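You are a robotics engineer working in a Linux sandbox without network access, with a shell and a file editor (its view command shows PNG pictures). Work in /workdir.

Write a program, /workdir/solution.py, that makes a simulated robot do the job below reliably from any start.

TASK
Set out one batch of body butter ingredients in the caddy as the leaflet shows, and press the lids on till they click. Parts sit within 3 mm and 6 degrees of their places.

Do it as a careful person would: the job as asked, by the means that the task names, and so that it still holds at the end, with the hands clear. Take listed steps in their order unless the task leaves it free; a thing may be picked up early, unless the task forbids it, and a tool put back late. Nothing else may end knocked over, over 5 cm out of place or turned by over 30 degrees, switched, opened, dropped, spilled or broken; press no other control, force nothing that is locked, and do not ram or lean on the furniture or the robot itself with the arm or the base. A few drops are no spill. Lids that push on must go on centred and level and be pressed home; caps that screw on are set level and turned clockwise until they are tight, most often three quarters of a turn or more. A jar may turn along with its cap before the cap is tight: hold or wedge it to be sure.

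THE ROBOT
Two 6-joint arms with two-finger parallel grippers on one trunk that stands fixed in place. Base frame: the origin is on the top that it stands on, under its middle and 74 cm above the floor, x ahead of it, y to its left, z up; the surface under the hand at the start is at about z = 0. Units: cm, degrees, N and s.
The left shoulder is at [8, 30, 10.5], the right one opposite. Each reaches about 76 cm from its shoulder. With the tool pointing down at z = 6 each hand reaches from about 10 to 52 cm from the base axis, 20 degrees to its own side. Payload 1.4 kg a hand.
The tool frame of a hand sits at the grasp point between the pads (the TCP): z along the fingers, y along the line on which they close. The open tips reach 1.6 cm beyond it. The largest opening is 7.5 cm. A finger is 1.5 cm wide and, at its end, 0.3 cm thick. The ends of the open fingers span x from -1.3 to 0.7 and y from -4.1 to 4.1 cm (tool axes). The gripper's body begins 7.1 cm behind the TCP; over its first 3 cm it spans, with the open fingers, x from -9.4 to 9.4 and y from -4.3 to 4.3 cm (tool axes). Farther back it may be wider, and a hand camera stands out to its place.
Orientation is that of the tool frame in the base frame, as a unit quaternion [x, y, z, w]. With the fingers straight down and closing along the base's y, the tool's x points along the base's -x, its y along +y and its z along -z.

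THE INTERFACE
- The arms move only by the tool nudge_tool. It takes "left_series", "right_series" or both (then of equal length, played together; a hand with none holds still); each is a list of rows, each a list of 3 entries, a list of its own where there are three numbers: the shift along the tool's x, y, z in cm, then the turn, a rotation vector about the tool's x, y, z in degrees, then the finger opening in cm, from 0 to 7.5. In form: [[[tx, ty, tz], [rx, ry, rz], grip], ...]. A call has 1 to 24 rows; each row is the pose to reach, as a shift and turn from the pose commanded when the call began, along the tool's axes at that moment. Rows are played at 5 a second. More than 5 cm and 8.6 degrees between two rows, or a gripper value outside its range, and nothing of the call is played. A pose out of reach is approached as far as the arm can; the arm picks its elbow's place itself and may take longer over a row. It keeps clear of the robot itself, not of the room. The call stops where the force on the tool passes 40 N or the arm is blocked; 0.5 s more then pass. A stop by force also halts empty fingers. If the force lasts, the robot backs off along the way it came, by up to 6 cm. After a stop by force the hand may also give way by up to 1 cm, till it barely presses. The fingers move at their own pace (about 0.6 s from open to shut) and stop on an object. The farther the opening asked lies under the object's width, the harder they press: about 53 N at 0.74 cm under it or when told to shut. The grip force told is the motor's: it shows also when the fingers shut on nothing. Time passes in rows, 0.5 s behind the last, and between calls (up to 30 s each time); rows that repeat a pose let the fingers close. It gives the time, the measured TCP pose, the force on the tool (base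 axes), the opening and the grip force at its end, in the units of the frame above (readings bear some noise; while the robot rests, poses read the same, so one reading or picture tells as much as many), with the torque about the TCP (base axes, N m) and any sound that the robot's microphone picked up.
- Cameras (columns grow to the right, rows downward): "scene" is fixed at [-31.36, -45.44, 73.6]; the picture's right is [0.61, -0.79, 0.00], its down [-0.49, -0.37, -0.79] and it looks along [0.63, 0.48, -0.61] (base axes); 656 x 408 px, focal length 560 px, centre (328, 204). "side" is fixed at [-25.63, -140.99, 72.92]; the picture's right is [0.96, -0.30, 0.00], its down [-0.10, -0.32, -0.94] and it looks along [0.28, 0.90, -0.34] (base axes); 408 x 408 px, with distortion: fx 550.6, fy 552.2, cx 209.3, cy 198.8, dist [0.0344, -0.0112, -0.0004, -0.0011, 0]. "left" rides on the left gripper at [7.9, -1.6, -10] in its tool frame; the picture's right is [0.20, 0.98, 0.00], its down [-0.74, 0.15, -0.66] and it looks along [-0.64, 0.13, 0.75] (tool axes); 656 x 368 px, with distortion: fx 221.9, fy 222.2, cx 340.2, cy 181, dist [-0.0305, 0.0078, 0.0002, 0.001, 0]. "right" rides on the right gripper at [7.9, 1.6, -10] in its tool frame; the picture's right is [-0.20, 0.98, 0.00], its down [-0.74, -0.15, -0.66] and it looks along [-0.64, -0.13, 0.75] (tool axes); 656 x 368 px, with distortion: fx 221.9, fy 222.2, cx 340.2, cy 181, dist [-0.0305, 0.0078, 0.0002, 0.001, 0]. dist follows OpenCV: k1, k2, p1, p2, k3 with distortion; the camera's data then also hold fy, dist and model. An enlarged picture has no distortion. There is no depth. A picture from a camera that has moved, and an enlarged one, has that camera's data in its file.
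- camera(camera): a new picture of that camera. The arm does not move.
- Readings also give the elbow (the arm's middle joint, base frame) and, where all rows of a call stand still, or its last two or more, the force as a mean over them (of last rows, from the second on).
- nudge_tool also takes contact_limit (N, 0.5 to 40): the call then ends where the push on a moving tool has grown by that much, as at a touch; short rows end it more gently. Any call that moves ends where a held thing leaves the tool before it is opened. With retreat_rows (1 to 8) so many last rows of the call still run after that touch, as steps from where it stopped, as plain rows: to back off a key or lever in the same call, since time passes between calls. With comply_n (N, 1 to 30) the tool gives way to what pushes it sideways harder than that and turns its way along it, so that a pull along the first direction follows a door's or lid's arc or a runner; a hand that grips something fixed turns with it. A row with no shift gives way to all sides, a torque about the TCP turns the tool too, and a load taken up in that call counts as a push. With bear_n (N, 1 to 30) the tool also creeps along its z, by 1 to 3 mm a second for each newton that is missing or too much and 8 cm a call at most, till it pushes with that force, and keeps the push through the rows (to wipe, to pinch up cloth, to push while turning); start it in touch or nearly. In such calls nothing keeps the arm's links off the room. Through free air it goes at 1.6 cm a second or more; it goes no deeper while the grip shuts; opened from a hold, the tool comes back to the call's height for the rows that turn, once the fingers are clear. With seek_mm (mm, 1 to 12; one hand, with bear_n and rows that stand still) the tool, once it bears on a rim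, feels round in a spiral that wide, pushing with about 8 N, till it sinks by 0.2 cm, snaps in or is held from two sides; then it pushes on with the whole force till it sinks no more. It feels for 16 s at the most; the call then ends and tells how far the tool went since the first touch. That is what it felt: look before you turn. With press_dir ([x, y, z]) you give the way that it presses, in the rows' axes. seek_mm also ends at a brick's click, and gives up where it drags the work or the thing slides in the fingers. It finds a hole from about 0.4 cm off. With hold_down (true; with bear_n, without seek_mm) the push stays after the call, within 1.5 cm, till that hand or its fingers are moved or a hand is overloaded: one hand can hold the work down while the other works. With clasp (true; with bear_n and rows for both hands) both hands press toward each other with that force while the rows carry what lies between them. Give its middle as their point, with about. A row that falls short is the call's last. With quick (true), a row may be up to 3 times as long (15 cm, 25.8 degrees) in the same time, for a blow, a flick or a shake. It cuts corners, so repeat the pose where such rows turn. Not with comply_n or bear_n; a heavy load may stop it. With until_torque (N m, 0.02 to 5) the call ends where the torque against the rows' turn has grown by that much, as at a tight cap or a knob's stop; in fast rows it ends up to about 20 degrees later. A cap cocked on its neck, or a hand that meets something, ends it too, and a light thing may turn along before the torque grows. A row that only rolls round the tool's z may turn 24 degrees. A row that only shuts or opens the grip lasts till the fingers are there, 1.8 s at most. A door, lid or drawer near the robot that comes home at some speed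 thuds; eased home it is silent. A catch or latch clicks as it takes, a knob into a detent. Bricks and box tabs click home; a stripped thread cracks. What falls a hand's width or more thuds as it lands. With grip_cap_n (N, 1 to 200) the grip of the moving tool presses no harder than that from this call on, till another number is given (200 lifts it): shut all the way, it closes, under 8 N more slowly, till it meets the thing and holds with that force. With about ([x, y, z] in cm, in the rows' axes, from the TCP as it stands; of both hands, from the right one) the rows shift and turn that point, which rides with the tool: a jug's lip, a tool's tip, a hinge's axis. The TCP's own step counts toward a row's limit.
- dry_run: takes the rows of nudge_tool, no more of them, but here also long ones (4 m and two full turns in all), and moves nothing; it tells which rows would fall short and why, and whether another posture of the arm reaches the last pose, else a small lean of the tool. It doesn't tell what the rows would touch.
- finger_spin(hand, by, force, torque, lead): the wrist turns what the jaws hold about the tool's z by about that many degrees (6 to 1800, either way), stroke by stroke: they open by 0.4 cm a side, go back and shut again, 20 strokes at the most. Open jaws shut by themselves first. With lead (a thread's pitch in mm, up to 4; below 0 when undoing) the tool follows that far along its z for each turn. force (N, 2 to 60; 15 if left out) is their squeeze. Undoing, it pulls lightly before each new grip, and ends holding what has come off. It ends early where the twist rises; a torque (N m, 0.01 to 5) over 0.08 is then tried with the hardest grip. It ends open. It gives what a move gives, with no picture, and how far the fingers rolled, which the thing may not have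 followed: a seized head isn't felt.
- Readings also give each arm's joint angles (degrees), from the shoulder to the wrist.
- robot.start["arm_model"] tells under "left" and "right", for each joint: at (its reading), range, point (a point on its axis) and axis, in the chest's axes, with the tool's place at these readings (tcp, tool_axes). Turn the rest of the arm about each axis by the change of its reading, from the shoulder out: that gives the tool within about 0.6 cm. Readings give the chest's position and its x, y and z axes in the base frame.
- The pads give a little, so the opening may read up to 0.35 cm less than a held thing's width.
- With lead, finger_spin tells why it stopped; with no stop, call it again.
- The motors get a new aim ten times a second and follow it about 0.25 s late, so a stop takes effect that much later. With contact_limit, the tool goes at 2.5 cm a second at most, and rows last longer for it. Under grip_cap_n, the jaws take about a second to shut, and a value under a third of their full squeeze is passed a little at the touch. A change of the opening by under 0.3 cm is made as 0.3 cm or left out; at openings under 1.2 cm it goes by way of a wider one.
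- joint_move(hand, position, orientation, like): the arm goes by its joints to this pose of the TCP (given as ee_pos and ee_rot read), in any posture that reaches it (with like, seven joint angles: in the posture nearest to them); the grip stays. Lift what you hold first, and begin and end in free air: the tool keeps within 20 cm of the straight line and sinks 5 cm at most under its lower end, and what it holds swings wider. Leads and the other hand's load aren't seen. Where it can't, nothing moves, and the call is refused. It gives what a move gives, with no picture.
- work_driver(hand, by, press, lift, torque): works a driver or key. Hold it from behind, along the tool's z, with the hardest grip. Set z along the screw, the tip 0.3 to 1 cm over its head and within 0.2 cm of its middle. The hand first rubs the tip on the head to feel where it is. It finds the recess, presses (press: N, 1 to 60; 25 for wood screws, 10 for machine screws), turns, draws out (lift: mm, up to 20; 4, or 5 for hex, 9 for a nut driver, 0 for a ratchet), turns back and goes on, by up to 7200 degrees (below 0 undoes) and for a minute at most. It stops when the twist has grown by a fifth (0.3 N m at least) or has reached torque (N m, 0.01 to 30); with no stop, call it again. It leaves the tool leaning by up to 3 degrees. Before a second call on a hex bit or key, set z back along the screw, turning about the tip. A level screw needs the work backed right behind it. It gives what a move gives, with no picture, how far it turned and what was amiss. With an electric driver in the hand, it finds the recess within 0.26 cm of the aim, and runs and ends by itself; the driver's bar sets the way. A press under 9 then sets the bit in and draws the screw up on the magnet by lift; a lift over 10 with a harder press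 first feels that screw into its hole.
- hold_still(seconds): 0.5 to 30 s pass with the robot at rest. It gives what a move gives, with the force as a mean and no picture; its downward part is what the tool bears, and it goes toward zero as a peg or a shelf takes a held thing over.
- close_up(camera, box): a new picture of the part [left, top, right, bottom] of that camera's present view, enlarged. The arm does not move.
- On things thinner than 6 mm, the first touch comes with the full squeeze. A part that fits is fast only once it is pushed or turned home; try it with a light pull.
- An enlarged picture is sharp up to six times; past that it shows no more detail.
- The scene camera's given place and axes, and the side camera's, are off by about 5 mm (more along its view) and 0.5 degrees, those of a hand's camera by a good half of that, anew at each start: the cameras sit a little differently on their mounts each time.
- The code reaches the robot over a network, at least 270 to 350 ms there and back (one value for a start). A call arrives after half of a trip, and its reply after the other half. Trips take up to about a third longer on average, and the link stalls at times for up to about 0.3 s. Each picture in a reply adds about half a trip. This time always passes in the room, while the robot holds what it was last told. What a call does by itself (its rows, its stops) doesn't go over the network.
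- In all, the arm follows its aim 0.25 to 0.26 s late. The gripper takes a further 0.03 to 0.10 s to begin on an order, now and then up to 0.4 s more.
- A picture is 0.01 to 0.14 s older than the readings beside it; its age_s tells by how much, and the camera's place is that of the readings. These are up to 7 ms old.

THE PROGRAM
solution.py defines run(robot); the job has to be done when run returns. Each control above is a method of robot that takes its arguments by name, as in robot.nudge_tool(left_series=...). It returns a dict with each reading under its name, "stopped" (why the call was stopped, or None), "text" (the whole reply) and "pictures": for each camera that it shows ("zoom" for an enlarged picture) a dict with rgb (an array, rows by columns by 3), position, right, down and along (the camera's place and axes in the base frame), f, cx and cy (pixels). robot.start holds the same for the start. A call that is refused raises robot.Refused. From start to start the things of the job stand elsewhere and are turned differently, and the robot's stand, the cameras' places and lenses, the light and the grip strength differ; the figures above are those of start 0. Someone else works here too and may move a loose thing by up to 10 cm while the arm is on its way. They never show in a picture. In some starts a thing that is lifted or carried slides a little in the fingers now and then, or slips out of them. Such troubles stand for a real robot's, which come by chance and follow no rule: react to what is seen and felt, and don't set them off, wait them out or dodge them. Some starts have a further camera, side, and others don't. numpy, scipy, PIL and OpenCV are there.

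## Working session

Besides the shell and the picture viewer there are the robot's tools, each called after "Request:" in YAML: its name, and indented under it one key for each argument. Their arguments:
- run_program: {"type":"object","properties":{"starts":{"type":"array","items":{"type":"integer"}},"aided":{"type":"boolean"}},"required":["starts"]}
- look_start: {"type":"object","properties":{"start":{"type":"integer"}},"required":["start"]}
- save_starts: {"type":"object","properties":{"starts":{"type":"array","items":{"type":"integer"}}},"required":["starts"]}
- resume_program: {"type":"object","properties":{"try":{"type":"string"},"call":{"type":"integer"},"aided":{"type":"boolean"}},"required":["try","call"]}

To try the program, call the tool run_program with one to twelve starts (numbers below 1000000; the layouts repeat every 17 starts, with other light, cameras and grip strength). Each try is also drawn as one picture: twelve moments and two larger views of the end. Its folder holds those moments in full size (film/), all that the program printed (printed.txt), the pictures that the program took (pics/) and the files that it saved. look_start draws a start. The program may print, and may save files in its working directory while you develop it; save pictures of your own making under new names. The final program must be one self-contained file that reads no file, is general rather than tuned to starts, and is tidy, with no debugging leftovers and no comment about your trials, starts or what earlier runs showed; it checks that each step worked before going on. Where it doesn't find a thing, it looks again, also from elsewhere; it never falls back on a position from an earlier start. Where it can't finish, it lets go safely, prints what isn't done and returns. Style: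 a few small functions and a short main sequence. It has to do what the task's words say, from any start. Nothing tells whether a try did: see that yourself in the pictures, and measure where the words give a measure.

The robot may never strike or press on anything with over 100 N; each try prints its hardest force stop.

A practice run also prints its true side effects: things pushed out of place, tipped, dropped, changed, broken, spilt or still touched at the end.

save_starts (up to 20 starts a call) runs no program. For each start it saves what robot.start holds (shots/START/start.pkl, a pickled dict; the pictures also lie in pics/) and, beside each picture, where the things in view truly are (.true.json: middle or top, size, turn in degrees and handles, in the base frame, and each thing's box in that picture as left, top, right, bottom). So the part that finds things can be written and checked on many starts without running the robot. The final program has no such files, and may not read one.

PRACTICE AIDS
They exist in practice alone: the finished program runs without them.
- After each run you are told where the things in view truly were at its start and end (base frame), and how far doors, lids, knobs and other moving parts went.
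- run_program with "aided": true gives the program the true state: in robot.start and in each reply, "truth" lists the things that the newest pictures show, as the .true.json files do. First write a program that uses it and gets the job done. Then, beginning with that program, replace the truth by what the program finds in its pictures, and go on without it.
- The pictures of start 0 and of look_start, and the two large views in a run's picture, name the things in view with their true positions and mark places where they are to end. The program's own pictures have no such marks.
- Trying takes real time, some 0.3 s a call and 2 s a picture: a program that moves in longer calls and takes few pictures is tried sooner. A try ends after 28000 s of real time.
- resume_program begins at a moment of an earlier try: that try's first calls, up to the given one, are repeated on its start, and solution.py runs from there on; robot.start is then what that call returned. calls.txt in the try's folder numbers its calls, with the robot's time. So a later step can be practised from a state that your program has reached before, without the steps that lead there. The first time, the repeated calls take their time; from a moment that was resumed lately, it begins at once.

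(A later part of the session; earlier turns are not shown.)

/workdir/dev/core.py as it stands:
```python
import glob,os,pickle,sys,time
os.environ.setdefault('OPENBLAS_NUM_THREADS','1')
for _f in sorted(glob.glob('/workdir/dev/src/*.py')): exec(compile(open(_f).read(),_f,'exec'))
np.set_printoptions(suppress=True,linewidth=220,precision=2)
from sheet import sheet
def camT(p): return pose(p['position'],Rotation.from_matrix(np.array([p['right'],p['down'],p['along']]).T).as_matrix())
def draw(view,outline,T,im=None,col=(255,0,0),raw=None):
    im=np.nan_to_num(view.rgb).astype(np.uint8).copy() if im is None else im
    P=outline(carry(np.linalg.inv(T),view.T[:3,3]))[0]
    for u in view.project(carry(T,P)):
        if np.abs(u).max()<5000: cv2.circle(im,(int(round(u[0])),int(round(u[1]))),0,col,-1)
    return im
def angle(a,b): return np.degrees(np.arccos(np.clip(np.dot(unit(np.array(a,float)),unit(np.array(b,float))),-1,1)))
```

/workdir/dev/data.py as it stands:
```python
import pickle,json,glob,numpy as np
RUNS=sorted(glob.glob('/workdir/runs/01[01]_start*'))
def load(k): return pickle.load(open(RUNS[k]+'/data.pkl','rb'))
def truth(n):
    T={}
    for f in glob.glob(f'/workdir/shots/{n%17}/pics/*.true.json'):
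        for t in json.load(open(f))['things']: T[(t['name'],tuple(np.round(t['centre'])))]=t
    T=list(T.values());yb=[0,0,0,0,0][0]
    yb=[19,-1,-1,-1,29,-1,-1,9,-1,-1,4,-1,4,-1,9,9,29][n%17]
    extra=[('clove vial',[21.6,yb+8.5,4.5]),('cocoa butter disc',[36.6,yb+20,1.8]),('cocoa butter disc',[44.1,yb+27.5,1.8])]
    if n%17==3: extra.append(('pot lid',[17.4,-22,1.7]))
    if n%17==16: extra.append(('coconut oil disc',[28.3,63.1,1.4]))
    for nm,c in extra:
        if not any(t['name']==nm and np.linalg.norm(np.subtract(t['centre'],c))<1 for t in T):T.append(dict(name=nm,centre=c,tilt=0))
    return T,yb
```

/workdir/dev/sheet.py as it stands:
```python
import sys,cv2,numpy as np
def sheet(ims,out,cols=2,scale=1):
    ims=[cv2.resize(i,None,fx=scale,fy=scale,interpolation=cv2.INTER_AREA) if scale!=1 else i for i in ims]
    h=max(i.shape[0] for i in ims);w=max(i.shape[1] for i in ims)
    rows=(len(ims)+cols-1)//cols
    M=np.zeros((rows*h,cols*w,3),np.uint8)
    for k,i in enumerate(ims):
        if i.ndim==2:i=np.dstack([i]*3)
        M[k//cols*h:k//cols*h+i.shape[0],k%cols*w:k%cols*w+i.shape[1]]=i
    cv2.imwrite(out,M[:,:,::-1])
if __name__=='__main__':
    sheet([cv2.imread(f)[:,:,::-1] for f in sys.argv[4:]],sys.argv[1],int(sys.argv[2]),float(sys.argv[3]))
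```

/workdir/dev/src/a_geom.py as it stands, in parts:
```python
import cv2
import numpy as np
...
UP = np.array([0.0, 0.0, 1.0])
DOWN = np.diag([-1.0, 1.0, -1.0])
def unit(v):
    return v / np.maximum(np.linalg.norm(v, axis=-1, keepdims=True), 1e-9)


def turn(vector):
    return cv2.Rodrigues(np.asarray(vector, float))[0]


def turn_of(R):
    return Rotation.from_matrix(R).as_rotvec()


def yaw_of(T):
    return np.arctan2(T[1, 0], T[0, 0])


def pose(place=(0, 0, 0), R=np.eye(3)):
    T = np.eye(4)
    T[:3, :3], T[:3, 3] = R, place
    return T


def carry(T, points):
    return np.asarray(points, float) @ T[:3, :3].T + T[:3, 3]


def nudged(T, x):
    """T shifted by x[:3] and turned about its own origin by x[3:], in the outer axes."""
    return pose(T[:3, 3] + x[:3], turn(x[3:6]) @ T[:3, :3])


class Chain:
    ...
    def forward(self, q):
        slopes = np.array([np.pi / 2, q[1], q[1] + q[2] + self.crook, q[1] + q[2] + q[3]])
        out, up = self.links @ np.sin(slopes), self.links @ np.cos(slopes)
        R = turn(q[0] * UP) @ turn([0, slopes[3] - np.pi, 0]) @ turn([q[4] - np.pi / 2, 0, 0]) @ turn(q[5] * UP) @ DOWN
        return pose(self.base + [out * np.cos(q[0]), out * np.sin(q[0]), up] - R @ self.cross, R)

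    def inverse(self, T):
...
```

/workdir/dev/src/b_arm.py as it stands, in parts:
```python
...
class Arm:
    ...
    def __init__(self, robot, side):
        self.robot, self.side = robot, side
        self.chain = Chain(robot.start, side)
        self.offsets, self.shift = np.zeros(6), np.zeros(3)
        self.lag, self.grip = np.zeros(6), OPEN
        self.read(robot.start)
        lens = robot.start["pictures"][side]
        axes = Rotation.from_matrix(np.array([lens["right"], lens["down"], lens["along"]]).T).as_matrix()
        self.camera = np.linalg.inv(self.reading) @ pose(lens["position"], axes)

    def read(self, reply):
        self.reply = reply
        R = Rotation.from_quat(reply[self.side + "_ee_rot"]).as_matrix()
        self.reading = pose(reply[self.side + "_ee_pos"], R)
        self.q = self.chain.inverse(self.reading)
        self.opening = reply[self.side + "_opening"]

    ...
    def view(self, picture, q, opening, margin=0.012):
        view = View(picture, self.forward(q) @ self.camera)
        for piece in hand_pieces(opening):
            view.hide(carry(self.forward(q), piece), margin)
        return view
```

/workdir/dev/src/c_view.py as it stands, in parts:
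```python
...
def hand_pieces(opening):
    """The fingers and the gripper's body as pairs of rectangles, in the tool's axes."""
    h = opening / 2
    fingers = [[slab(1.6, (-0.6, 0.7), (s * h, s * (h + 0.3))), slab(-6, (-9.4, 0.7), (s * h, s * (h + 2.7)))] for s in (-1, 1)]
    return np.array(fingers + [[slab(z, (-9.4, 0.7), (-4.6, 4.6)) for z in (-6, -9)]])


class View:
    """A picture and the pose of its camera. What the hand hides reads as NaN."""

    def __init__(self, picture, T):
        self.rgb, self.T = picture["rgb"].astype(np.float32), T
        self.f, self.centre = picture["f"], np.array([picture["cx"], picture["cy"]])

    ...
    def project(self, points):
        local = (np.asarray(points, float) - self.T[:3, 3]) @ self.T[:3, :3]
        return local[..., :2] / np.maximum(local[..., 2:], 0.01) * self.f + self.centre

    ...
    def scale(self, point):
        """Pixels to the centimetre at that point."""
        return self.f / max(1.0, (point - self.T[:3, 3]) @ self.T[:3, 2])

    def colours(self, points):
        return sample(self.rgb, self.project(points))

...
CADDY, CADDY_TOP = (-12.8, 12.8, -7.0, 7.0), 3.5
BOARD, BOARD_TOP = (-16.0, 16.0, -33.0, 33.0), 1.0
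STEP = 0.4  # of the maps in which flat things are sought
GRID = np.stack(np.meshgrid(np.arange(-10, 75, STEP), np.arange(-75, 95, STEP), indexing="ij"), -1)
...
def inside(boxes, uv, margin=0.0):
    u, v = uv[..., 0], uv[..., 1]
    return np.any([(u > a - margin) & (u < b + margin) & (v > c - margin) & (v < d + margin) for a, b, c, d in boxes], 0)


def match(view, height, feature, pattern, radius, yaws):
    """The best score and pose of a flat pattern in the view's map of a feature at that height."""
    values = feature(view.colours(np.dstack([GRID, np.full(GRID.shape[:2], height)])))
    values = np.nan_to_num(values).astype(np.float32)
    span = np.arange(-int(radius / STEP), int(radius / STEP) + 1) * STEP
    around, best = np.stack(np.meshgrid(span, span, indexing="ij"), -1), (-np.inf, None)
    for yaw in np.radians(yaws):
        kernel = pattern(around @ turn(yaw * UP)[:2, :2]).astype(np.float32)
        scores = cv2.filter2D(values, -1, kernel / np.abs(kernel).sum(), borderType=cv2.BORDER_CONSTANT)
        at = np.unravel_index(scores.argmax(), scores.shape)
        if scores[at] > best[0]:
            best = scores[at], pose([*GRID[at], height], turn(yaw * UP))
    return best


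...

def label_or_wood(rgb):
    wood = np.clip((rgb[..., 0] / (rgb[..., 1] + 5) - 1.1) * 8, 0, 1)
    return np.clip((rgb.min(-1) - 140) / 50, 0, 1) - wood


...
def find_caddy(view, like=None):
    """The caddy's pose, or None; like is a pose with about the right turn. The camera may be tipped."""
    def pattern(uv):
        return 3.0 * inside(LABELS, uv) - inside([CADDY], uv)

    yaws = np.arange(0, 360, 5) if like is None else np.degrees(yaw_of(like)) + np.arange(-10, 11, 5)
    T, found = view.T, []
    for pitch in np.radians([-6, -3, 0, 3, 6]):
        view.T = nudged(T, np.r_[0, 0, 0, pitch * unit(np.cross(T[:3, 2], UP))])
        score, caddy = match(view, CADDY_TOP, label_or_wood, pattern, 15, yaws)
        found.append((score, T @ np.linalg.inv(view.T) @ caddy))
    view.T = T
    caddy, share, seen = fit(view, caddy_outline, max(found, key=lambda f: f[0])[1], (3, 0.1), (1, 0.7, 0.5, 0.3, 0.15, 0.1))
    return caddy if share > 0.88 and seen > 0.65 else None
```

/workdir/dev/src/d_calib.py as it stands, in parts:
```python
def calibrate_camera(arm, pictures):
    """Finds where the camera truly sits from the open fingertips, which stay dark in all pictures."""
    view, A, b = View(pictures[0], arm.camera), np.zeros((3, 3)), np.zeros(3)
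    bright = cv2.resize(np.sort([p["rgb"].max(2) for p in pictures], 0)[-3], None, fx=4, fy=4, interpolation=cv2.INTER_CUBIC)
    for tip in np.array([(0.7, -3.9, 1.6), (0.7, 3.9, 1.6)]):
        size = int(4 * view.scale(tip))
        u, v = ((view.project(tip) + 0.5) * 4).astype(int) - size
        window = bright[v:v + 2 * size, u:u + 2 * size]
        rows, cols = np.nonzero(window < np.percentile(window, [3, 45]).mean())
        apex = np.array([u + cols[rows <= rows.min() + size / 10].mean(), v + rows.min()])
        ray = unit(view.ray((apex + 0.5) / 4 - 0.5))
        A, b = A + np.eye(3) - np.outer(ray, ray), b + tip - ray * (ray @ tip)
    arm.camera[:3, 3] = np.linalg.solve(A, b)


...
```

View /workdir/v/a.png

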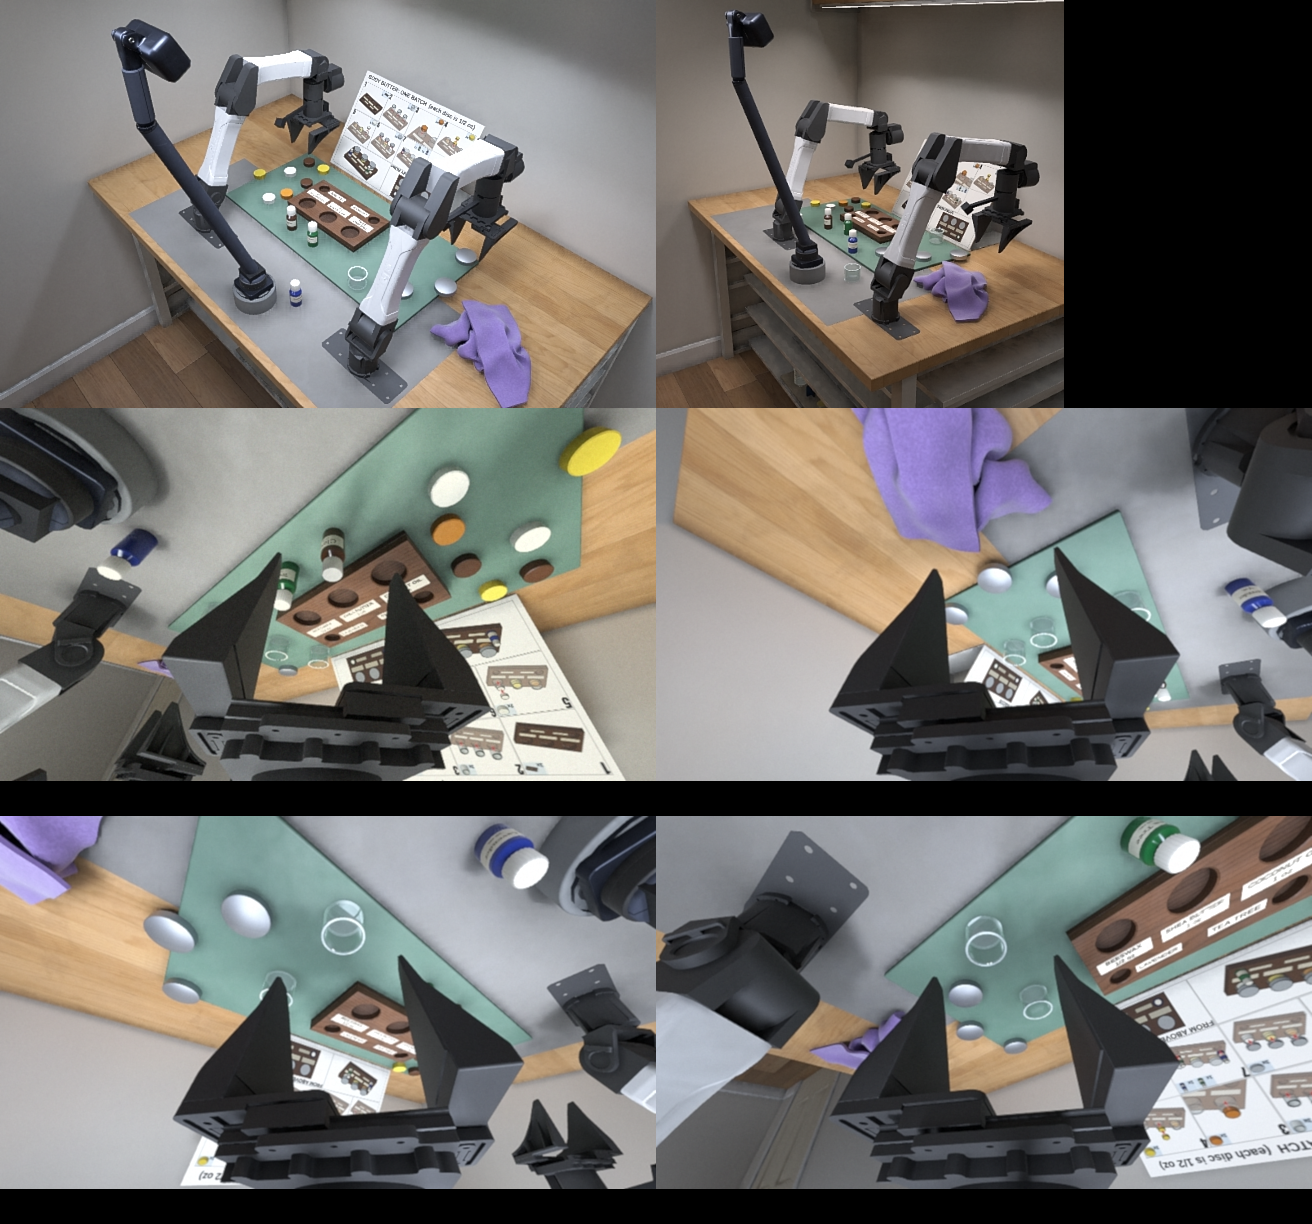

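```bash
cd /workdir/dev && cat > src/e_room.py <<'E'
def solid(T, height, radius=0.0, half=(0, 0)):
    """An upright prism on the pose T: a cylinder, a box or a box with round corners."""
    return np.r_[np.linalg.inv(T)[:3].ravel(), height, radius, half]


def clearance(solids, balls):
    """The least gap between any of the solids and any of the balls (x, y, z, radius)."""
    frames, sizes = solids[:, :12].reshape(-1, 3, 4), solids[:, 12:, None]
    local = frames[:, :, :3] @ balls[:, :3].T + frames[:, :, 3:]
    side = np.linalg.norm(np.maximum(np.abs(local[:, :2]) - sizes[:, 2:], 0), axis=1) - sizes[:, 1]
    up = np.maximum(-local[:, 2], local[:, 2] - sizes[:, 0])
    return (np.hypot(np.maximum(side, 0), np.maximum(up, 0)) - balls[:, 3]).min()


def carry_balls(T, balls):
    return np.c_[carry(T, balls[:, :3]), balls[:, 3]]


def hand_balls(opening):
    """Balls that cover the hand with a margin, in the tool's axes."""
    *fingers, body = hand_pieces(opening)
    balls = [(*(a + share * (b - a)), 0.2 + 0.6 * share) for finger in fingers for a, b in zip(*finger)
             for share in (0, 0.1, 0.2, 0.35, 0.5, 0.75, 1)]
    balls += [(x, y, -7.6, 2.0) for x in (-8, -4.4, -0.8) for y in (-3.2, 0, 3.2)]
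    balls += [(-4.4, 0, z, 4.0) for z in (-11, -14, -17)]
    return np.array(balls + [(x, y, -11.3, 2.7) for x in (2, 5, 8.3) for y in (-1.6, 1.6)])


def wrist_balls(arm, q):
    """Balls that cover the wrist's motors."""
    q = q + arm.offsets
    axes = turn(q[0] * UP) @ turn([0, q[1:4].sum() - np.pi, 0])
    cross = carry(pose(arm.shift) @ arm.chain.forward(q), arm.chain.cross)
    return carry_balls(pose(cross, axes), np.array([(6.5, 0, 0, 4.7), (5, 0, 5, 4.0), (0, 0, 7.4, 5.0)]))


def robot_solids(arms):
    """The trunk and the arms' feet."""
    trunk = [solid(pose(), 4.5, 5.2), solid(pose(), 11, 4.0), solid(pose([0, 0, 8], turn([0, -0.45, 0])), 60, 2.5)]
    feet = [solid(pose(arm.chain.base * [1, 1, 0]), 7, 3.8) for arm in arms]
    return trunk + feet + [solid(pose(arm.chain.base * [1, 1, 0] + 6 * UP), 9, 6.0) for arm in arms]
E
cat >> core.py <<'E'
def draw_solids(view,solids,im,col=(255,0,0)):
    for s in solids:
        T=np.linalg.inv(np.vstack([s[:12].reshape(3,4),[0,0,0,1]]));h,r,a,b=s[12:]
        t=np.linspace(0,2*np.pi,33)+.01;ring=np.c_[r*np.cos(t)+a*np.sign(np.cos(t)),r*np.sin(t)+b*np.sign(np.sin(t)),0*t]
        U=[np.clip(view.project(carry(T,ring+[0,0,z])),-3000,3000).astype(np.int32) for z in (0,h)]
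        cv2.polylines(im,U,True,col);cv2.polylines(im,[cv2.convexHull(np.vstack(U))],True,col)
    return im
def draw_balls(view,balls,im,col=(0,255,0)):
    for b in balls: cv2.circle(im,tuple(view.project(b[:3]).astype(int)),int(b[3]*view.scale(b[:3])),col)
    return im
def up(p,k,box):
    p=dict(p);x0,y0,x1,y1=box
    p['rgb']=cv2.resize(p['rgb'][y0:y1,x0:x1],None,fx=k,fy=k,interpolation=cv2.INTER_CUBIC);p['f']*=k;p['cx']=(p['cx']-x0+.5)*k-.5;p['cy']=(p['cy']-y0+.5)*k-.5
    return p
E
cat > t7.py <<'E'
from core import *
import data,types
D=data.load(0);st=D['start'];arms=[Arm(types.SimpleNamespace(start=st),s) for s in('left','right')]
cal=pickle.load(open('cal.pkl','rb'))[0]
for A,c in zip(arms,cal['arms']): A.offsets,A.shift,A.camera=c
ims=[]
for p in (up(st['pictures']['side'],3,(60,60,408,340)),up(st['pictures']['scene'],2,(60,0,620,408))):
    v=View(p,camT(p));im=np.clip(p['rgb']*1.4,0,255).astype(np.uint8);draw_solids(v,robot_solids(arms),im)
    for A in arms: draw_balls(v,np.vstack([carry_balls(A.tool,hand_balls(7.5)),wrist_balls(A,A.q)]),im)
    draw_solids(v,[solid(pose([50.4,19.2,0],turn([0,.35,0]))@pose([1,0,0]),28.2,0,(1,21))],im,(0,0,255))
    ims.append(im)
sheet(ims,'../v/a.png',1)
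E
python3 t7.py
```

```text
(no output)
```

View /workdir/v/a.png

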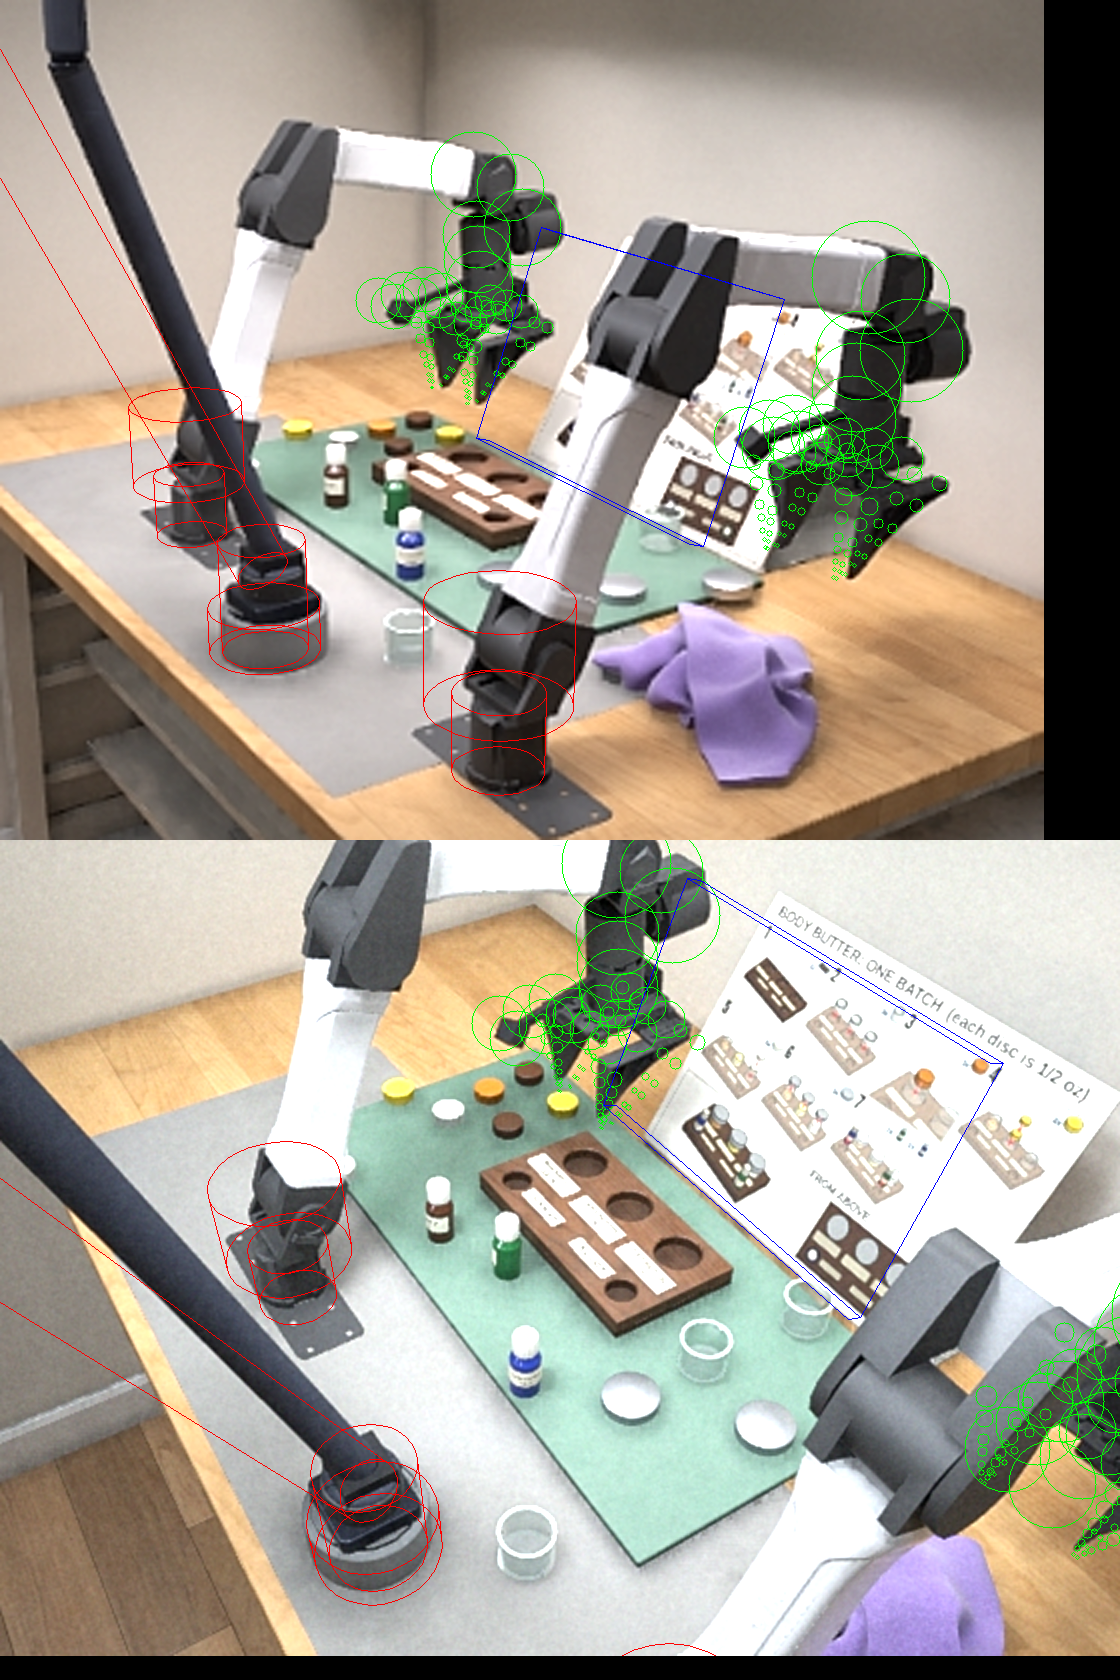

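```bash
cd /workdir/dev && cat > t7.py <<'E'
from core import *
import data,types,json,glob
D=data.load(0);st=D['start']
P=(up(st['pictures']['side'],3,(60,60,408,340)),up(st['pictures']['scene'],2,(60,0,620,408)))
V=[View(p,camT(p)) for p in P]
def tri(*U):
    A,b=np.zeros((3,3)),np.zeros(3)
    for v,u in zip(V,U):
        r=unit(v.ray(np.array(u,float)));M=np.eye(3)-np.outer(r,r);A+=M;b+=M@v.T[:3,3]
    return np.linalg.solve(A,b)
print(tri((622,240),(779,50)),tri((528,455),(647,292)),tri((68,62),(-300,-30)))
def g(v,u,z=0): r=v.ray(np.array(u,float));return v.T[:3,3]+r*(z-v.T[2,3])/r[2]
print(g(V[0],(760,570)),g(V[0],(528,455)),g(V[1],(647,292)))
for n in (0,1,4):
  for f in glob.glob(f'../shots/{n}/pics/*.true.json'):
    for t in json.load(open(f))['things']:
        if not any(k in t['name'] for k in('disc','vial','pot','caddy','towel')):print(n,t)
cal=pickle.load(open('cal.pkl','rb'))
ims=[]
for n in (0,5):
  D=data.load(n);arms=[Arm(types.SimpleNamespace(start=D['start']),s) for s in('left','right')]
  for A,c in zip(arms,cal[n]['arms']): A.offsets,A.shift,A.camera=c
  M=[]
  for s in D['S']:
    if s['f']<300:
        A=arms[s['side']=='right'];v=A.view(s,A.chain.inverse(s['T']),7.5,.03)
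        G=np.stack(np.meshgrid(np.arange(75,-5,-.15),np.arange(75,-65,-.15),[0.5],indexing='ij'),-1)[:,:,0]
        c=v.colours(G);c[np.linalg.norm(G-v.T[:3,3],axis=2)>55]=np.nan;M.append(c)
  ims.append(np.nan_to_num(np.nanmedian(M,0)).astype(np.uint8))
sheet(ims,'../v/a.png',1)
E
python3 t7.py 2>&1 | grep -v Warn
```

```text
  ims.append(np.nan_to_num(np.nanmedian(M,0)).astype(np.uint8))
[69.49 35.61 24.64] [53.35 34.13 -1.14] [-17.69   0.4   59.68]
[ 51.91 -11.12   0.  ] [52.25 31.4   0.  ] [51.72 33.21  0.  ]
```

View /workdir/v/a.png

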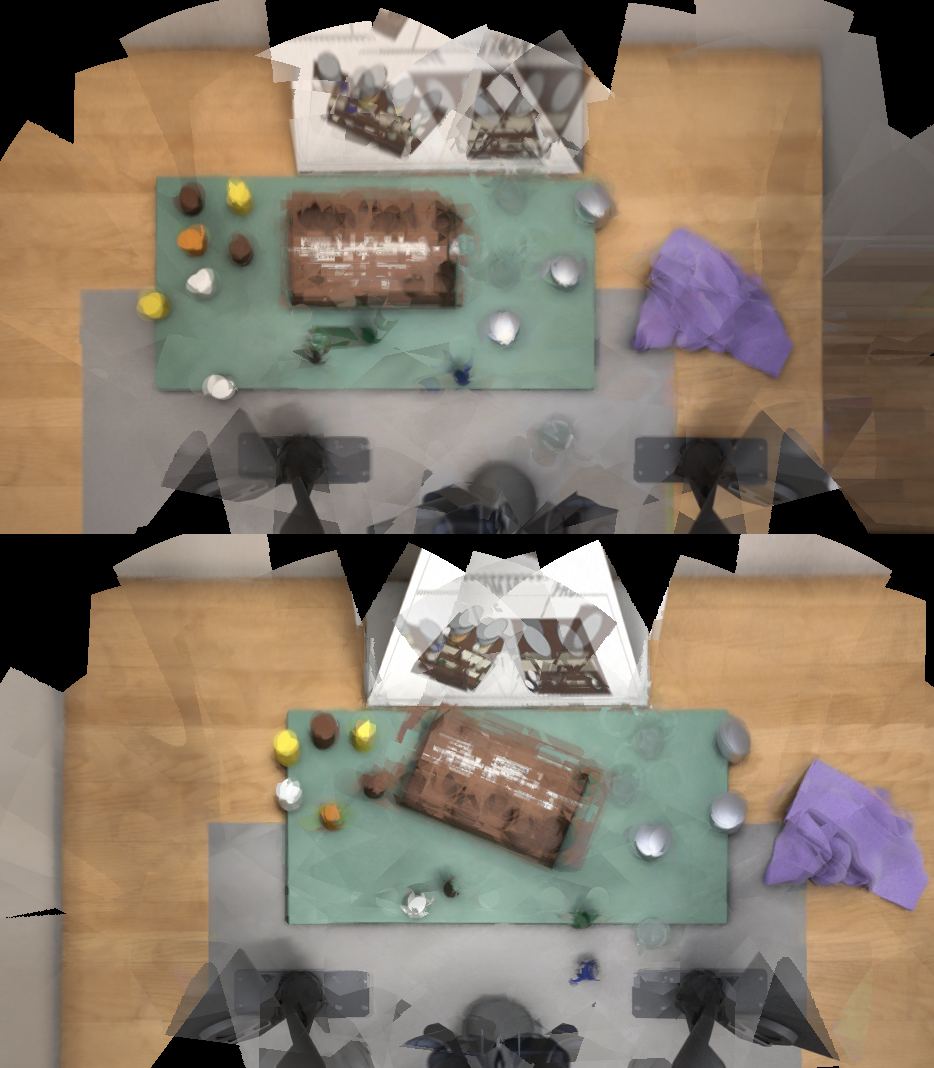

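```bash
cd /workdir/dev
python3 - <<'E'
s=open('src/c_view.py').read()
a=s.index('def match(');b=s.index('def label_or_wood')
s=s[:a]+'''def ground(view, height):
    """The view's colours on the map's grid at that height, as far as it sees well."""
    points = np.dstack([GRID, np.full(GRID.shape[:2], height)])
    near = np.linalg.norm(points - view.T[:3, 3], axis=2, keepdims=True) < 70
    return np.where(near, view.colours(points), np.nan)


def match(values, height, pattern, radius, yaws):
    """The best score and pose of a flat pattern in a map, at one of the turns given in degrees."""
    values = np.nan_to_num(values).astype(np.float32)
    span = np.arange(-int(radius / STEP), int(radius / STEP) + 1) * STEP
    around, best = np.stack(np.meshgrid(span, span, indexing="ij"), -1), (-np.inf, None)
    for yaw in np.radians(yaws):
        kernel = pattern(around @ turn(yaw * UP)[:2, :2]).astype(np.float32)
        scores = cv2.filter2D(values, -1, kernel / np.abs(kernel).sum(), borderType=cv2.BORDER_CONSTANT)
        at = np.unravel_index(scores.argmax(), scores.shape)
        if scores[at] > best[0]:
            best = scores[at], pose([*GRID[at], height], turn(yaw * UP))
    return best


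def greenness(rgb):
    return np.clip((rgb[..., 1] / (rgb[..., 0] + 5) - 1.12) * 10, -1, 1)


'''+s[b:]
s=s.replace("match(view, CADDY_TOP, label_or_wood, pattern, 15, yaws)","match(label_or_wood(ground(view, CADDY_TOP)), CADDY_TOP, pattern, 15, yaws)")
s+='''

def find_board_and_leaflet(views):
    """The poses of the green board and of the leaflet's foot, from the middle colours of all views."""
    maps = np.sort([ground(view, 0.7) for view in views], 0)
    middle = np.take_along_axis(maps, np.isfinite(maps).sum(0, keepdims=True) // 2 % len(views), 0)[0]
    board = match(greenness(middle), 0, lambda uv: 2.0 * inside([BOARD], uv) - inside([BOARD], uv, 3), 41, range(-90, 90, 2))
    margin, surround = [(0, 2, -21, 21)], [(-2, 2, -24, 24)]
    leaflet = match(middle.min(2) - 140, 0, lambda uv: 2.3 * inside(margin, uv) - inside(surround, uv), 25, range(-40, 41, 2))
    return board, leaflet
'''
open('src/c_view.py','w').write(s)
s=open('src/e_room.py').read()
s=s.replace("turn([0, -0.45, 0])","turn([0, -0.33, 0])")
open('src/e_room.py','w').write(s)
E
cat >> core.py <<'E'
def dataset(n):
    import data,types
    D=data.load(n);cal=pickle.load(open('/workdir/dev/cal.pkl','rb'))[n]
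    arms=[Arm(types.SimpleNamespace(start=D['start']),s) for s in('left','right')]
    for A,c in zip(arms,cal['arms']): A.offsets,A.shift,A.camera=c
    V=[]
    for s in D['S']:
        A=arms[s['side']=='right'];v=A.view(s,A.chain.inverse(s['T']),7.5);v.tag=(s['side'][0],s['view']);V.append(v)
    return arms,cal['caddy'],V,data.truth(n)
E
cat > t9.py <<'E'
from core import *
out={}
for n in range(17):
    arms,caddy,V,(T,yb)=dataset(n);t=time.time()
    b,l=find_board_and_leaflet([v for v in V if v.f<300]);out[n]=b[1],l[1]
    print(n,yb,round(b[0],2),b[1][:2,3],np.degrees(yaw_of(b[1])).round(),round(l[0]),l[1][:2,3],np.degrees(yaw_of(l[1])).round(),round(time.time()-t,1))
pickle.dump(out,open('room.pkl','wb'))
E
python3 t9.py
```

```text
0 19 0.03 [32.4 18.6] 0.0 27 [49.2  9.8] -2.0 0.8
1 -1 0.4 [32.4 -1. ] 0.0 32 [49.6 -2.6] 0.0 0.8
2 -1 0.35 [32.4 -1. ] 0.0 34 [49.6  1.4] 0.0 0.8
3 -1 0.32 [32.4 -1. ] 0.0 34 [49.6  4.6] 0.0 0.8
4 29 0.44 [32.4 29. ] 0.0 33 [49.2 29. ] 0.0 0.8
5 -1 0.2 [32.4 -1. ] 0.0 36 [49.2 -1. ] -2.0 0.8
6 -1 0.45 [32.4 -1. ] 0.0 31 [49.6 -3.8] 0.0 0.8
7 9 0.18 [32.4  9. ] 0.0 32 [49.6  8.2] -2.0 0.8
8 -1 0.25 [32.4 -1. ] 0.0 30 [36.  -3.8] 0.0 0.8
9 -1 0.32 [32.4 -1. ] 0.0 33 [49.2 -1. ] -2.0 0.8
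10 4 0.2 [32.4  4.2] 0.0 29 [48.8  3.8] 0.0 0.8
11 -1 0.12 [32.4 -1. ] 0.0 27 [49.2  2.6] -2.0 0.8
12 4 0.33 [32.4  3.8] 0.0 33 [49.6  7.8] -2.0 0.8
13 -1 0.45 [32.4 -1. ] 0.0 30 [49.6 -3.4] 0.0 0.8
14 9 0.33 [32.4  9. ] 0.0 27 [48.8  9. ] 0.0 0.8
15 9 0.32 [32.4  8.6] 0.0 29 [48.8  9. ] 0.0 0.8
16 29 0.4 [32.8 29. ] 0.0 38 [50.4 29.4] -2.0 0.8
```

```bash
cd /workdir/dev && cat > t9.py <<'E'
from core import *
R=pickle.load(open('room.pkl','rb'))
for n in range(17):
    arms,caddy,V,(T,yb)=dataset(n)
    P=carry(R[n][0],np.stack(np.meshgrid(np.arange(-14,14,.5),np.arange(-31,31,.5),[1]),-1).reshape(-1,3))
    for side in 'lr':
        o=[]
        for v in V:
            if v.tag[0]!=side or v.f>300:continue
            c=v.colours(P);c=c[np.isfinite(c[:,0])&(c[:,1]>c[:,0])]
            if len(c)>300:o.append(np.median(c,0))
        o=np.array(o);print(n,side,(o/o[:,1:2]).mean(0)[[0,2]],(o/o[:,1:2]).std(0)[[0,2]],o[:,1].round())
E
python3 t9.py
```

```text
0 l [0.85 0.89] [0.   0.01] [144. 138. 136. 138. 120. 149. 133. 142. 143.]
0 r [0.83 0.93] [0.   0.01] [161. 154. 166. 145. 162. 171. 143.]
1 l [0.8  0.92] [0.01 0.  ] [138. 138. 146. 142. 126. 125. 127. 130.]
1 r [0.77 0.95] [0.   0.01] [143. 152. 152. 142. 145. 139. 130. 153.]
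2 l [0.8  0.93] [0.01 0.01] [142. 137. 136. 139. 129. 125. 130. 125.]
2 r [0.8  0.95] [0.   0.01] [149. 158. 151. 137. 149. 139. 132. 139.]
3 l [0.8  0.94] [0.01 0.01] [136. 122. 144. 122. 121. 106. 111. 131.]
3 r [0.8  0.94] [0.01 0.01] [108. 123. 113. 112. 118. 104. 119. 113.]
4 l [0.79 0.92] [0.01 0.01] [183. 122. 154. 128. 121. 137. 130. 155. 163.]
4 r [0.75 0.95] [0. 0.] [197. 161. 161. 178. 170. 171.]
5 l [0.83 0.91] [0.01 0.01] [173. 157. 171. 172. 136. 145. 154. 151.]
5 r [0.82 0.93] [0.   0.01] [153. 157. 160. 170. 144. 157. 151. 159.]
6 l [0.78 0.9 ] [0. 0.] [142. 144. 142. 139. 128. 124. 129. 138.]
6 r [0.78 0.88] [0.01 0.01] [135. 160. 144. 131. 130. 133. 132. 135.]
7 l [0.81 0.93] [0.01 0.01] [137. 139. 146. 151. 121. 175. 133. 145. 153.]
7 r [0.84 0.91] [0. 0.] [150. 151. 146. 135. 139. 134. 148.]
8 l [0.83 0.88] [0.01 0.01] [160. 147. 153. 133. 134. 137. 147. 141.]
8 r [0.8  0.91] [0.01 0.01] [149. 173. 153. 148. 150. 156. 152. 150.]
9 l [0.82 0.93] [0.01 0.  ] [161. 161. 168. 163. 134. 147. 146. 154.]
9 r [0.79 0.92] [0. 0.] [147. 161. 159. 147. 144. 151. 150. 150.]
10 l [0.81 0.9 ] [0.01 0.01] [ 94.  95.  96. 102.  90.  92.  96. 106.]
10 r [0.81 0.91] [0.01 0.01] [145. 142. 140. 137. 131. 126. 129. 149.]
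11 l [0.83 0.87] [0.01 0.  ] [167. 149. 160. 165. 138. 151. 145. 155.]
11 r [0.83 0.86] [0.   0.01] [155. 162. 149. 144. 144. 149. 144. 149.]
12 l [0.81 0.89] [0.01 0.01] [122. 164. 162. 141. 152. 152. 134. 151.]
12 r [0.79 0.96] [0.01 0.  ] [152. 181. 187. 171. 156. 164. 149. 166.]
13 l [0.78 0.9 ] [0.01 0.01] [114. 128. 148. 107. 116. 125. 107. 131.]
13 r [0.78 0.93] [0.01 0.01] [148. 178. 177. 153. 150. 153. 158. 162.]
14 l [0.81 0.89] [0.01 0.01] [122. 153. 167. 158. 116. 158. 157. 139. 152.]
14 r [0.79 0.91] [0.01 0.  ] [159. 169. 164. 149. 139. 125. 150.]
15 l [0.76 0.96] [0.01 0.01] [147. 168. 150. 147. 123. 140. 132. 139. 148.]
15 r [0.84 0.92] [0.   0.01] [168. 161. 145. 145. 134. 137. 151.]
16 l [0.8  0.94] [0.01 0.01] [179. 119. 163. 154. 130. 157. 142. 177. 197.]
16 r [0.81 0.98] [0.02 0.01] [188. 166. 166. 174. 170. 167.]
```

```bash
cd /workdir/dev && python3 - <<'E'
s=open('src/c_view.py').read()
s=s.replace("(rgb[..., 1] / (rgb[..., 0] + 5) - 1.12) * 10","(rgb[..., 1] / (rgb[..., 0] + 1) - 1.12) * 12")
a=s.index('    board = match(greenness')
s=s[:a]+'''    board = match(greenness(middle), 0, lambda uv: 2.0 * inside([BOARD], uv) - inside([BOARD], uv, 3), 41, range(-90, 90, 2))[1]
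    white = np.clip(middle.min(2) - 150, -30, 30)
    white[inside([BOARD], (GRID - board[:2, 3]) @ board[:2, :2])] = -30
    foot, around = [(0, 2.5, -21, 21), (0, 6, -21, -18), (0, 6, 18, 21)], [(-2.5, 0, -21, 21), (0, 6, -24, -21), (0, 6, 21, 24)]
    return board, match(white, 0, lambda uv: 1.0 * inside(foot, uv) - inside(around, uv), 25, range(-40, 41, 2))[1]
'''
s=s.replace('''    def __init__(self, picture, T):
        self.rgb, self.T = picture["rgb"].astype(np.float32), T''','''    def __init__(self, picture, T, gain=1.0):
        self.rgb, self.T = (picture["rgb"] * gain).astype(np.float32), T''')
open('src/c_view.py','w').write(s)
s=open('src/b_arm.py').read()
s=s.replace("View(picture, self.forward(q) @ self.camera)","View(picture, self.forward(q) @ self.camera, self.gain)").replace("self.offsets, self.shift = np.zeros(6), np.zeros(3)","self.offsets, self.shift, self.gain = np.zeros(6), np.zeros(3), np.ones(3)")
open('src/b_arm.py','w').write(s)
s=open('src/d_calib.py').read()
s=s.replace('''def calibrate_camera''','''def balance_colours(arm, pictures):
    """Sets the camera's gains so that the board shows its usual green."""
    pixels = np.concatenate([p["rgb"][::4, ::4].reshape(-1, 3) for p in pictures]).astype(float)
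    green = pixels[(pixels[:, 1] > 1.12 * pixels[:, 0]) & (pixels[:, 1] > pixels[:, 2]) & (pixels[:, 1] > 70)]
    if len(green) > 100:
        arm.gain = np.array([116, 145, 133]) / np.median(green, 0)


def calibrate_camera''')
open('src/d_calib.py','w').write(s)
s=open('core.py').read()
s=s.replace("""A.offsets,A.shift,A.camera=c
    V=[]""","""A.offsets,A.shift,A.camera=c;balance_colours(A,[s for s in D['S'] if s['side']==A.side and s['f']<300])
    V=[]""")
s=s.replace("im=np.nan_to_num(view.rgb).astype","im=np.clip(np.nan_to_num(view.rgb),0,255).astype")
open('core.py','w').write(s)
E
cat > t9.py <<'E'
from core import *
out={}
for n in range(17):
    arms,caddy,V,(T,yb)=dataset(n);t=time.time()
    b,l=out[n]=find_board_and_leaflet([v for v in V if v.f<300])
    print(n,yb,b[:2,3],np.degrees(yaw_of(b)).round(),l[:2,3],np.degrees(yaw_of(l)).round(),arms[0].gain,arms[1].gain)
pickle.dump(out,open('room.pkl','wb'))
E
python3 t9.py
```

```text
0 19 [32.4 18.6] 0.0 [48.8  9.4] 0.0 [0.97 1.04 1.07] [0.89 0.92 0.91]
1 -1 [32.4 -1. ] 0.0 [49.6 -2.6] 0.0 [1.05 1.06 1.06] [1.07 1.03 0.99]
2 -1 [32.4 -1. ] 0.0 [49.6  1.4] 0.0 [1.06 1.07 1.04] [1.02 1.02 0.99]
3 -1 [32.4 -1. ] 0.0 [49.6  4.6] 0.0 [1.16 1.16 1.13] [1.3  1.29 1.27]
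4 29 [32.4 29. ] 0.0 [49.2 29. ] 0.0 [1.05 1.02 1.02] [0.91 0.85 0.82]
5 -1 [32.4 -1. ] 0.0 [48.8 -1.4] 0.0 [0.88 0.91 0.91] [0.93 0.95 0.94]
6 -1 [32.4 -1. ] 0.0 [50.  -3.8] 0.0 [1.08 1.05 1.07] [1.12 1.09 1.13]
7 9 [32.4  9. ] 0.0 [49.2  8.2] 0.0 [1.01 1.02 1.01] [0.96 1.01 1.02]
8 -1 [32.4 -1. ] 0.0 [48.4 -1. ] 0.0 [0.95 0.99 1.02] [0.97 0.96 0.97]
9 -1 [32.4 -1. ] 0.0 [49.2 -1. ] 0.0 [0.92 0.94 0.92] [0.99 0.98 0.98]
10 4 [32.4  4.2] 0.0 [48.8  3.8] 0.0 [1.47 1.48 1.49] [1.05 1.07 1.08]
11 -1 [32.4 -1. ] 0.0 [49.2  2.6] -2.0 [0.9  0.94 0.99] [0.95 0.99 1.05]
12 4 [32.4  3.8] 0.0 [49.2  7.8] 0.0 [1.   1.01 1.03] [0.92 0.91 0.87]
13 -1 [32.4 -1. ] 0.0 [49.6 -3.4] 0.0 [1.27 1.24 1.25] [0.98 0.95 0.94]
14 9 [32.4  9. ] 0.0 [48.8  8.6] 0.0 [1.   1.   1.02] [0.99 0.98 0.99]
15 9 [32.4  8.6] 0.0 [48.8  8.6] 0.0 [1.08 1.03 0.97] [0.93 0.97 0.96]
16 29 [32.8 29. ] 0.0 [50.  29.4] -2.0 [0.93 0.92 0.9 ] [0.84 0.83 0.78]
```

```bash
cd /workdir/dev && cat >> src/e_room.py <<'E'


Shape = namedtuple("Shape", "radius height hold squeeze")  # hold: the height at which the pads take it
POT, DISC, LID, VIAL = Shape(2.3, 3.8, 2.9, 20), Shape(1.8, 1.5, 1.4, 6), Shape(2.6, 1.3, 1.15, 30), Shape(1.45, 7.0, 3.8, 20)
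SHAPES = dict(pot=POT, lid=LID, beeswax=DISC, shea=DISC, coconut=DISC, cocoa=DISC, lavender=VIAL, teatree=VIAL, clove=VIAL)


class Part:
    """A round thing. Its pose T has the origin in the middle of its foot and z along its axis."""

    def __init__(self, kind, T):
        self.kind, self.shape, self.T = kind, SHAPES[kind], T

    @property
    def middle(self):
        return carry(self.T, self.shape.height / 2 * UP)

    def balls(self):
        return np.array([(0, 0, z, self.shape.radius + 0.3) for z in np.linspace(0.7, self.shape.height - 0.7, 3)])


def standing(place, axis=UP):
    """A round thing's pose from its foot and axis."""
    normal = np.cross(UP, axis)
    return pose(place, turn(unit(normal) * np.arctan2(np.linalg.norm(normal), axis[2])))


class Room:
    """What is known of the bench."""

    def __init__(self, arms, caddy, board, leaflet):
        self.arms, self.caddy, self.board, self.leaflet, self.parts = arms, caddy, board, leaflet, []

    def solids(self, but=()):
        fixed = [solid(pose(-5 * UP), 5, 200), solid(self.board, BOARD_TOP, 0, BOARD[1::2]),
                 solid(self.caddy @ pose(-2.5 * UP), 2.5, 0, CADDY[1::2]),
                 solid(self.leaflet @ pose(R=turn([0, 0.6, 0])) @ pose([3.5, 0, 0]), 33, 0, (3, 22))]
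        loose = [solid(p.T, p.shape.height, p.shape.radius + 0.2) for p in self.parts if p not in but]
        return np.array(fixed + robot_solids(self.arms) + loose)
E
sed -i 's/^import cv2/from collections import namedtuple\n\nimport cv2/' src/a_geom.py
cat > src/f_plan.py <<'E'
RISE = 4.0  # the straight way down to a grasp or a seat
TRAVEL = 10.0  # the height that the hand and its load keep on their way
LEANS = (0, 10, -10, 20, -20, 30, 40, 50, 60)
Stance = namedtuple("Stance", "cost tool")


def slack(arm, T):
    """Degrees that the joints have left at the tool pose T; below zero where it is out of reach."""
    q = arm.inverse(T)
    reach = (q[2] + arm.chain.crook) * 0.5
    return np.degrees(min(reach - 0.1, np.min(q - arm.chain.limits[0]), np.min(arm.chain.limits[1] - q)))


def held_at(shape, lean):
    """The part's pose in the tool's axes when the fingers lean by so many degrees to its axis."""
    R = turn([0, -np.radians(lean), 0]) @ DOWN
    return np.linalg.inv(pose(shape.hold * UP - 0.9 * R[:, 2], R))


def way_out(tool):
    """The direction nearest to straight up that runs along the pads."""
    return unit(UP - tool[2, 1] * tool[:3, 1])


def gap_at(arm, tool, balls, solids):
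    return clearance(solids, np.vstack([carry_balls(tool, balls), wrist_balls(arm, arm.inverse(tool))]))


def stance(arm, held, T, opening, solids, like=None):
    """The best tool pose that has the held part at T, of all turns about its axis; None if there is none."""
    balls, best = hand_balls(opening), None
    loose = np.delete(solids, [0, 1, 2], 0)
    for yaw in np.radians(np.arange(0, 360, 10)):
        tool = T @ pose(R=turn(yaw * UP)) @ np.linalg.inv(held)
        way = [pose(way_out(tool) * rise) @ tool for rise in (0, RISE / 2, RISE)]
        spare = min(slack(arm, way[0]), slack(arm, way[2]))
        if spare < 2.5 or tool[2, 2] > -0.45:
            continue
        q = arm.inverse(tool)
        cost = 6 / spare + q[5] ** 2 * 0.3 + (q[4] - np.pi / 2) ** 2 + 6 * tool[2, 1] ** 2 + 2 * (1 + tool[2, 2])
        cost += 0 if like is None else 6 * np.linalg.norm(turn_of(tool[:3, :3] @ like[:3, :3].T))
        if best and cost > best.cost or gap_at(arm, tool, balls, solids[:3]) <= 0:
            continue
        gap = min(gap_at(arm, step, balls, loose) for step in way)
        cost += 0.5 / (gap + 0.15) if gap > 0 else np.inf
        if cost < (best.cost if best else np.inf):
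            best = Stance(cost, tool)
    return best


def lifted(arm, q, height):
    """Joints that have the tool so much higher, leaning it outward as far as its reach asks."""
    T = pose(height * UP) @ arm.forward(q)
    for lean in np.radians(np.arange(0, 60, 3)):
        leaning = nudged(T, np.r_[0, 0, 0, lean * np.sin(q[0]), -lean * np.cos(q[0]), 0])
        if slack(arm, leaning) > 1:
            return arm.inverse(leaning)
    return np.clip(q - [0, height / 45, 0, 0, 0, 0], *arm.chain.limits)
E
cat > t10.py <<'E'
from core import *
R=pickle.load(open('room.pkl','rb'))
NAMES={'small glass pot':'pot','pot lid':'lid','beeswax disc':'beeswax','shea butter disc':'shea','coconut oil disc':'coconut','cocoa butter disc':'cocoa','lavender vial':'lavender','tea tree vial':'teatree','clove vial':'clove'}
def true_parts(T,board):
    P=[]
    for t in T:
        if t['name'] not in NAMES: continue
        k=NAMES[t['name']];c=np.array(t['centre']);tilt=np.radians(t['tilt']);ax=UP
        if t['tilt']>60: ax=np.array([-1.,0,0])
        elif t['tilt']>3:
            l=carry(np.linalg.inv(board),c);e=np.abs(l[:2])-[16,33];j=e.argmax();d=np.zeros(3);d[j]=np.sign(l[j]);ax=np.cos(tilt)*UP+np.sin(tilt)*d
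        p=Part(k,standing(c-ax*SHAPES[k].height/2,ax));p.tilt=t['tilt'];P.append(p)
    return P
def world(n):
    arms,caddy,V,(T,yb)=dataset(n);room=Room(arms,caddy,pose([32.6,yb,0]),R[n][1]);room.parts=true_parts(T,room.board);return room,V
SEAT={'pot':[(-8.2,3.6,-1.3),(0,3.6,-1.3),(8.2,3.6,-1.3)],'beeswax':[(-8.2,3.6,2.2)],'shea':[(0,3.6,2.2)],'coconut':[(8.2,3.6,2.2)],'lid':[(-8.2,3.6,1.6),(0,3.6,1.6),(8.2,3.6,1.6)],'lavender':[(-9.5,-4.2,-1.3)],'teatree':[(9.5,-4.2,-1.3)]}
if __name__=='__main__':
  for n in range(17):
    room,V=world(n);t=time.time();o=[]
    for p in room.parts:
        if p.kind not in SEAT:continue
        S=room.solids([p]);best=(np.inf,);picks=[]
        for A in room.arms:
            for lean in LEANS:
                if lean>30 and p.shape is not VIAL:continue
                h=held_at(p.shape,lean);a=stance(A,h,p.T,2*p.shape.radius+2,S)
                if not a:continue
                picks.append(A.side[0]+str(lean))
                for seat in SEAT[p.kind]:
                    b=stance(A,h,room.caddy@pose(seat),2*p.shape.radius+1,S)
                    if b and a.cost+b.cost<best[0]:best=(a.cost+b.cost,A.side[0]+str(lean))
        if best[0]>5: o.append(f'{p.kind}{p.middle[:2].round()}t{p.tilt} {best[0]:.1f} {best[1:]} {picks if best[0]>99 else ""}')
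    print(n,round(time.time()-t),' | '.join(o))
E
python3 t10.py
```

```text
0 4 
1 3 pot[ 16. -22.]t28 inf () []
2 3 
3 4 
4 3 beeswax[44. 63.]t23 inf () [] | lavender[13. 20.]t90 inf () [] | teatree[13. 16.]t90 inf () [] | lid[46. -5.]t19 inf () ['r0', 'r10', 'r-10', 'r20', 'r-20', 'r30']
5 3 pot[ 15. -23.]t18 inf () []
6 3 lid[ 16. -34.]t14 inf () []
7 3 pot[ 15. -22.]t20 inf () []
8 3 lid[ 17. -33.]t16 inf () []
9 3 
10 3 coconut[13. 24.]t0 inf () [] | lid[ 16. -27.]t15 inf () []
11 3 
12 4 
13 3 
14 3 coconut[16. 24.]t23 inf () []
15 3 coconut[16. 30.]t31 inf () []
16 4 lid[48. -3.]t15 inf () ['r30']
```

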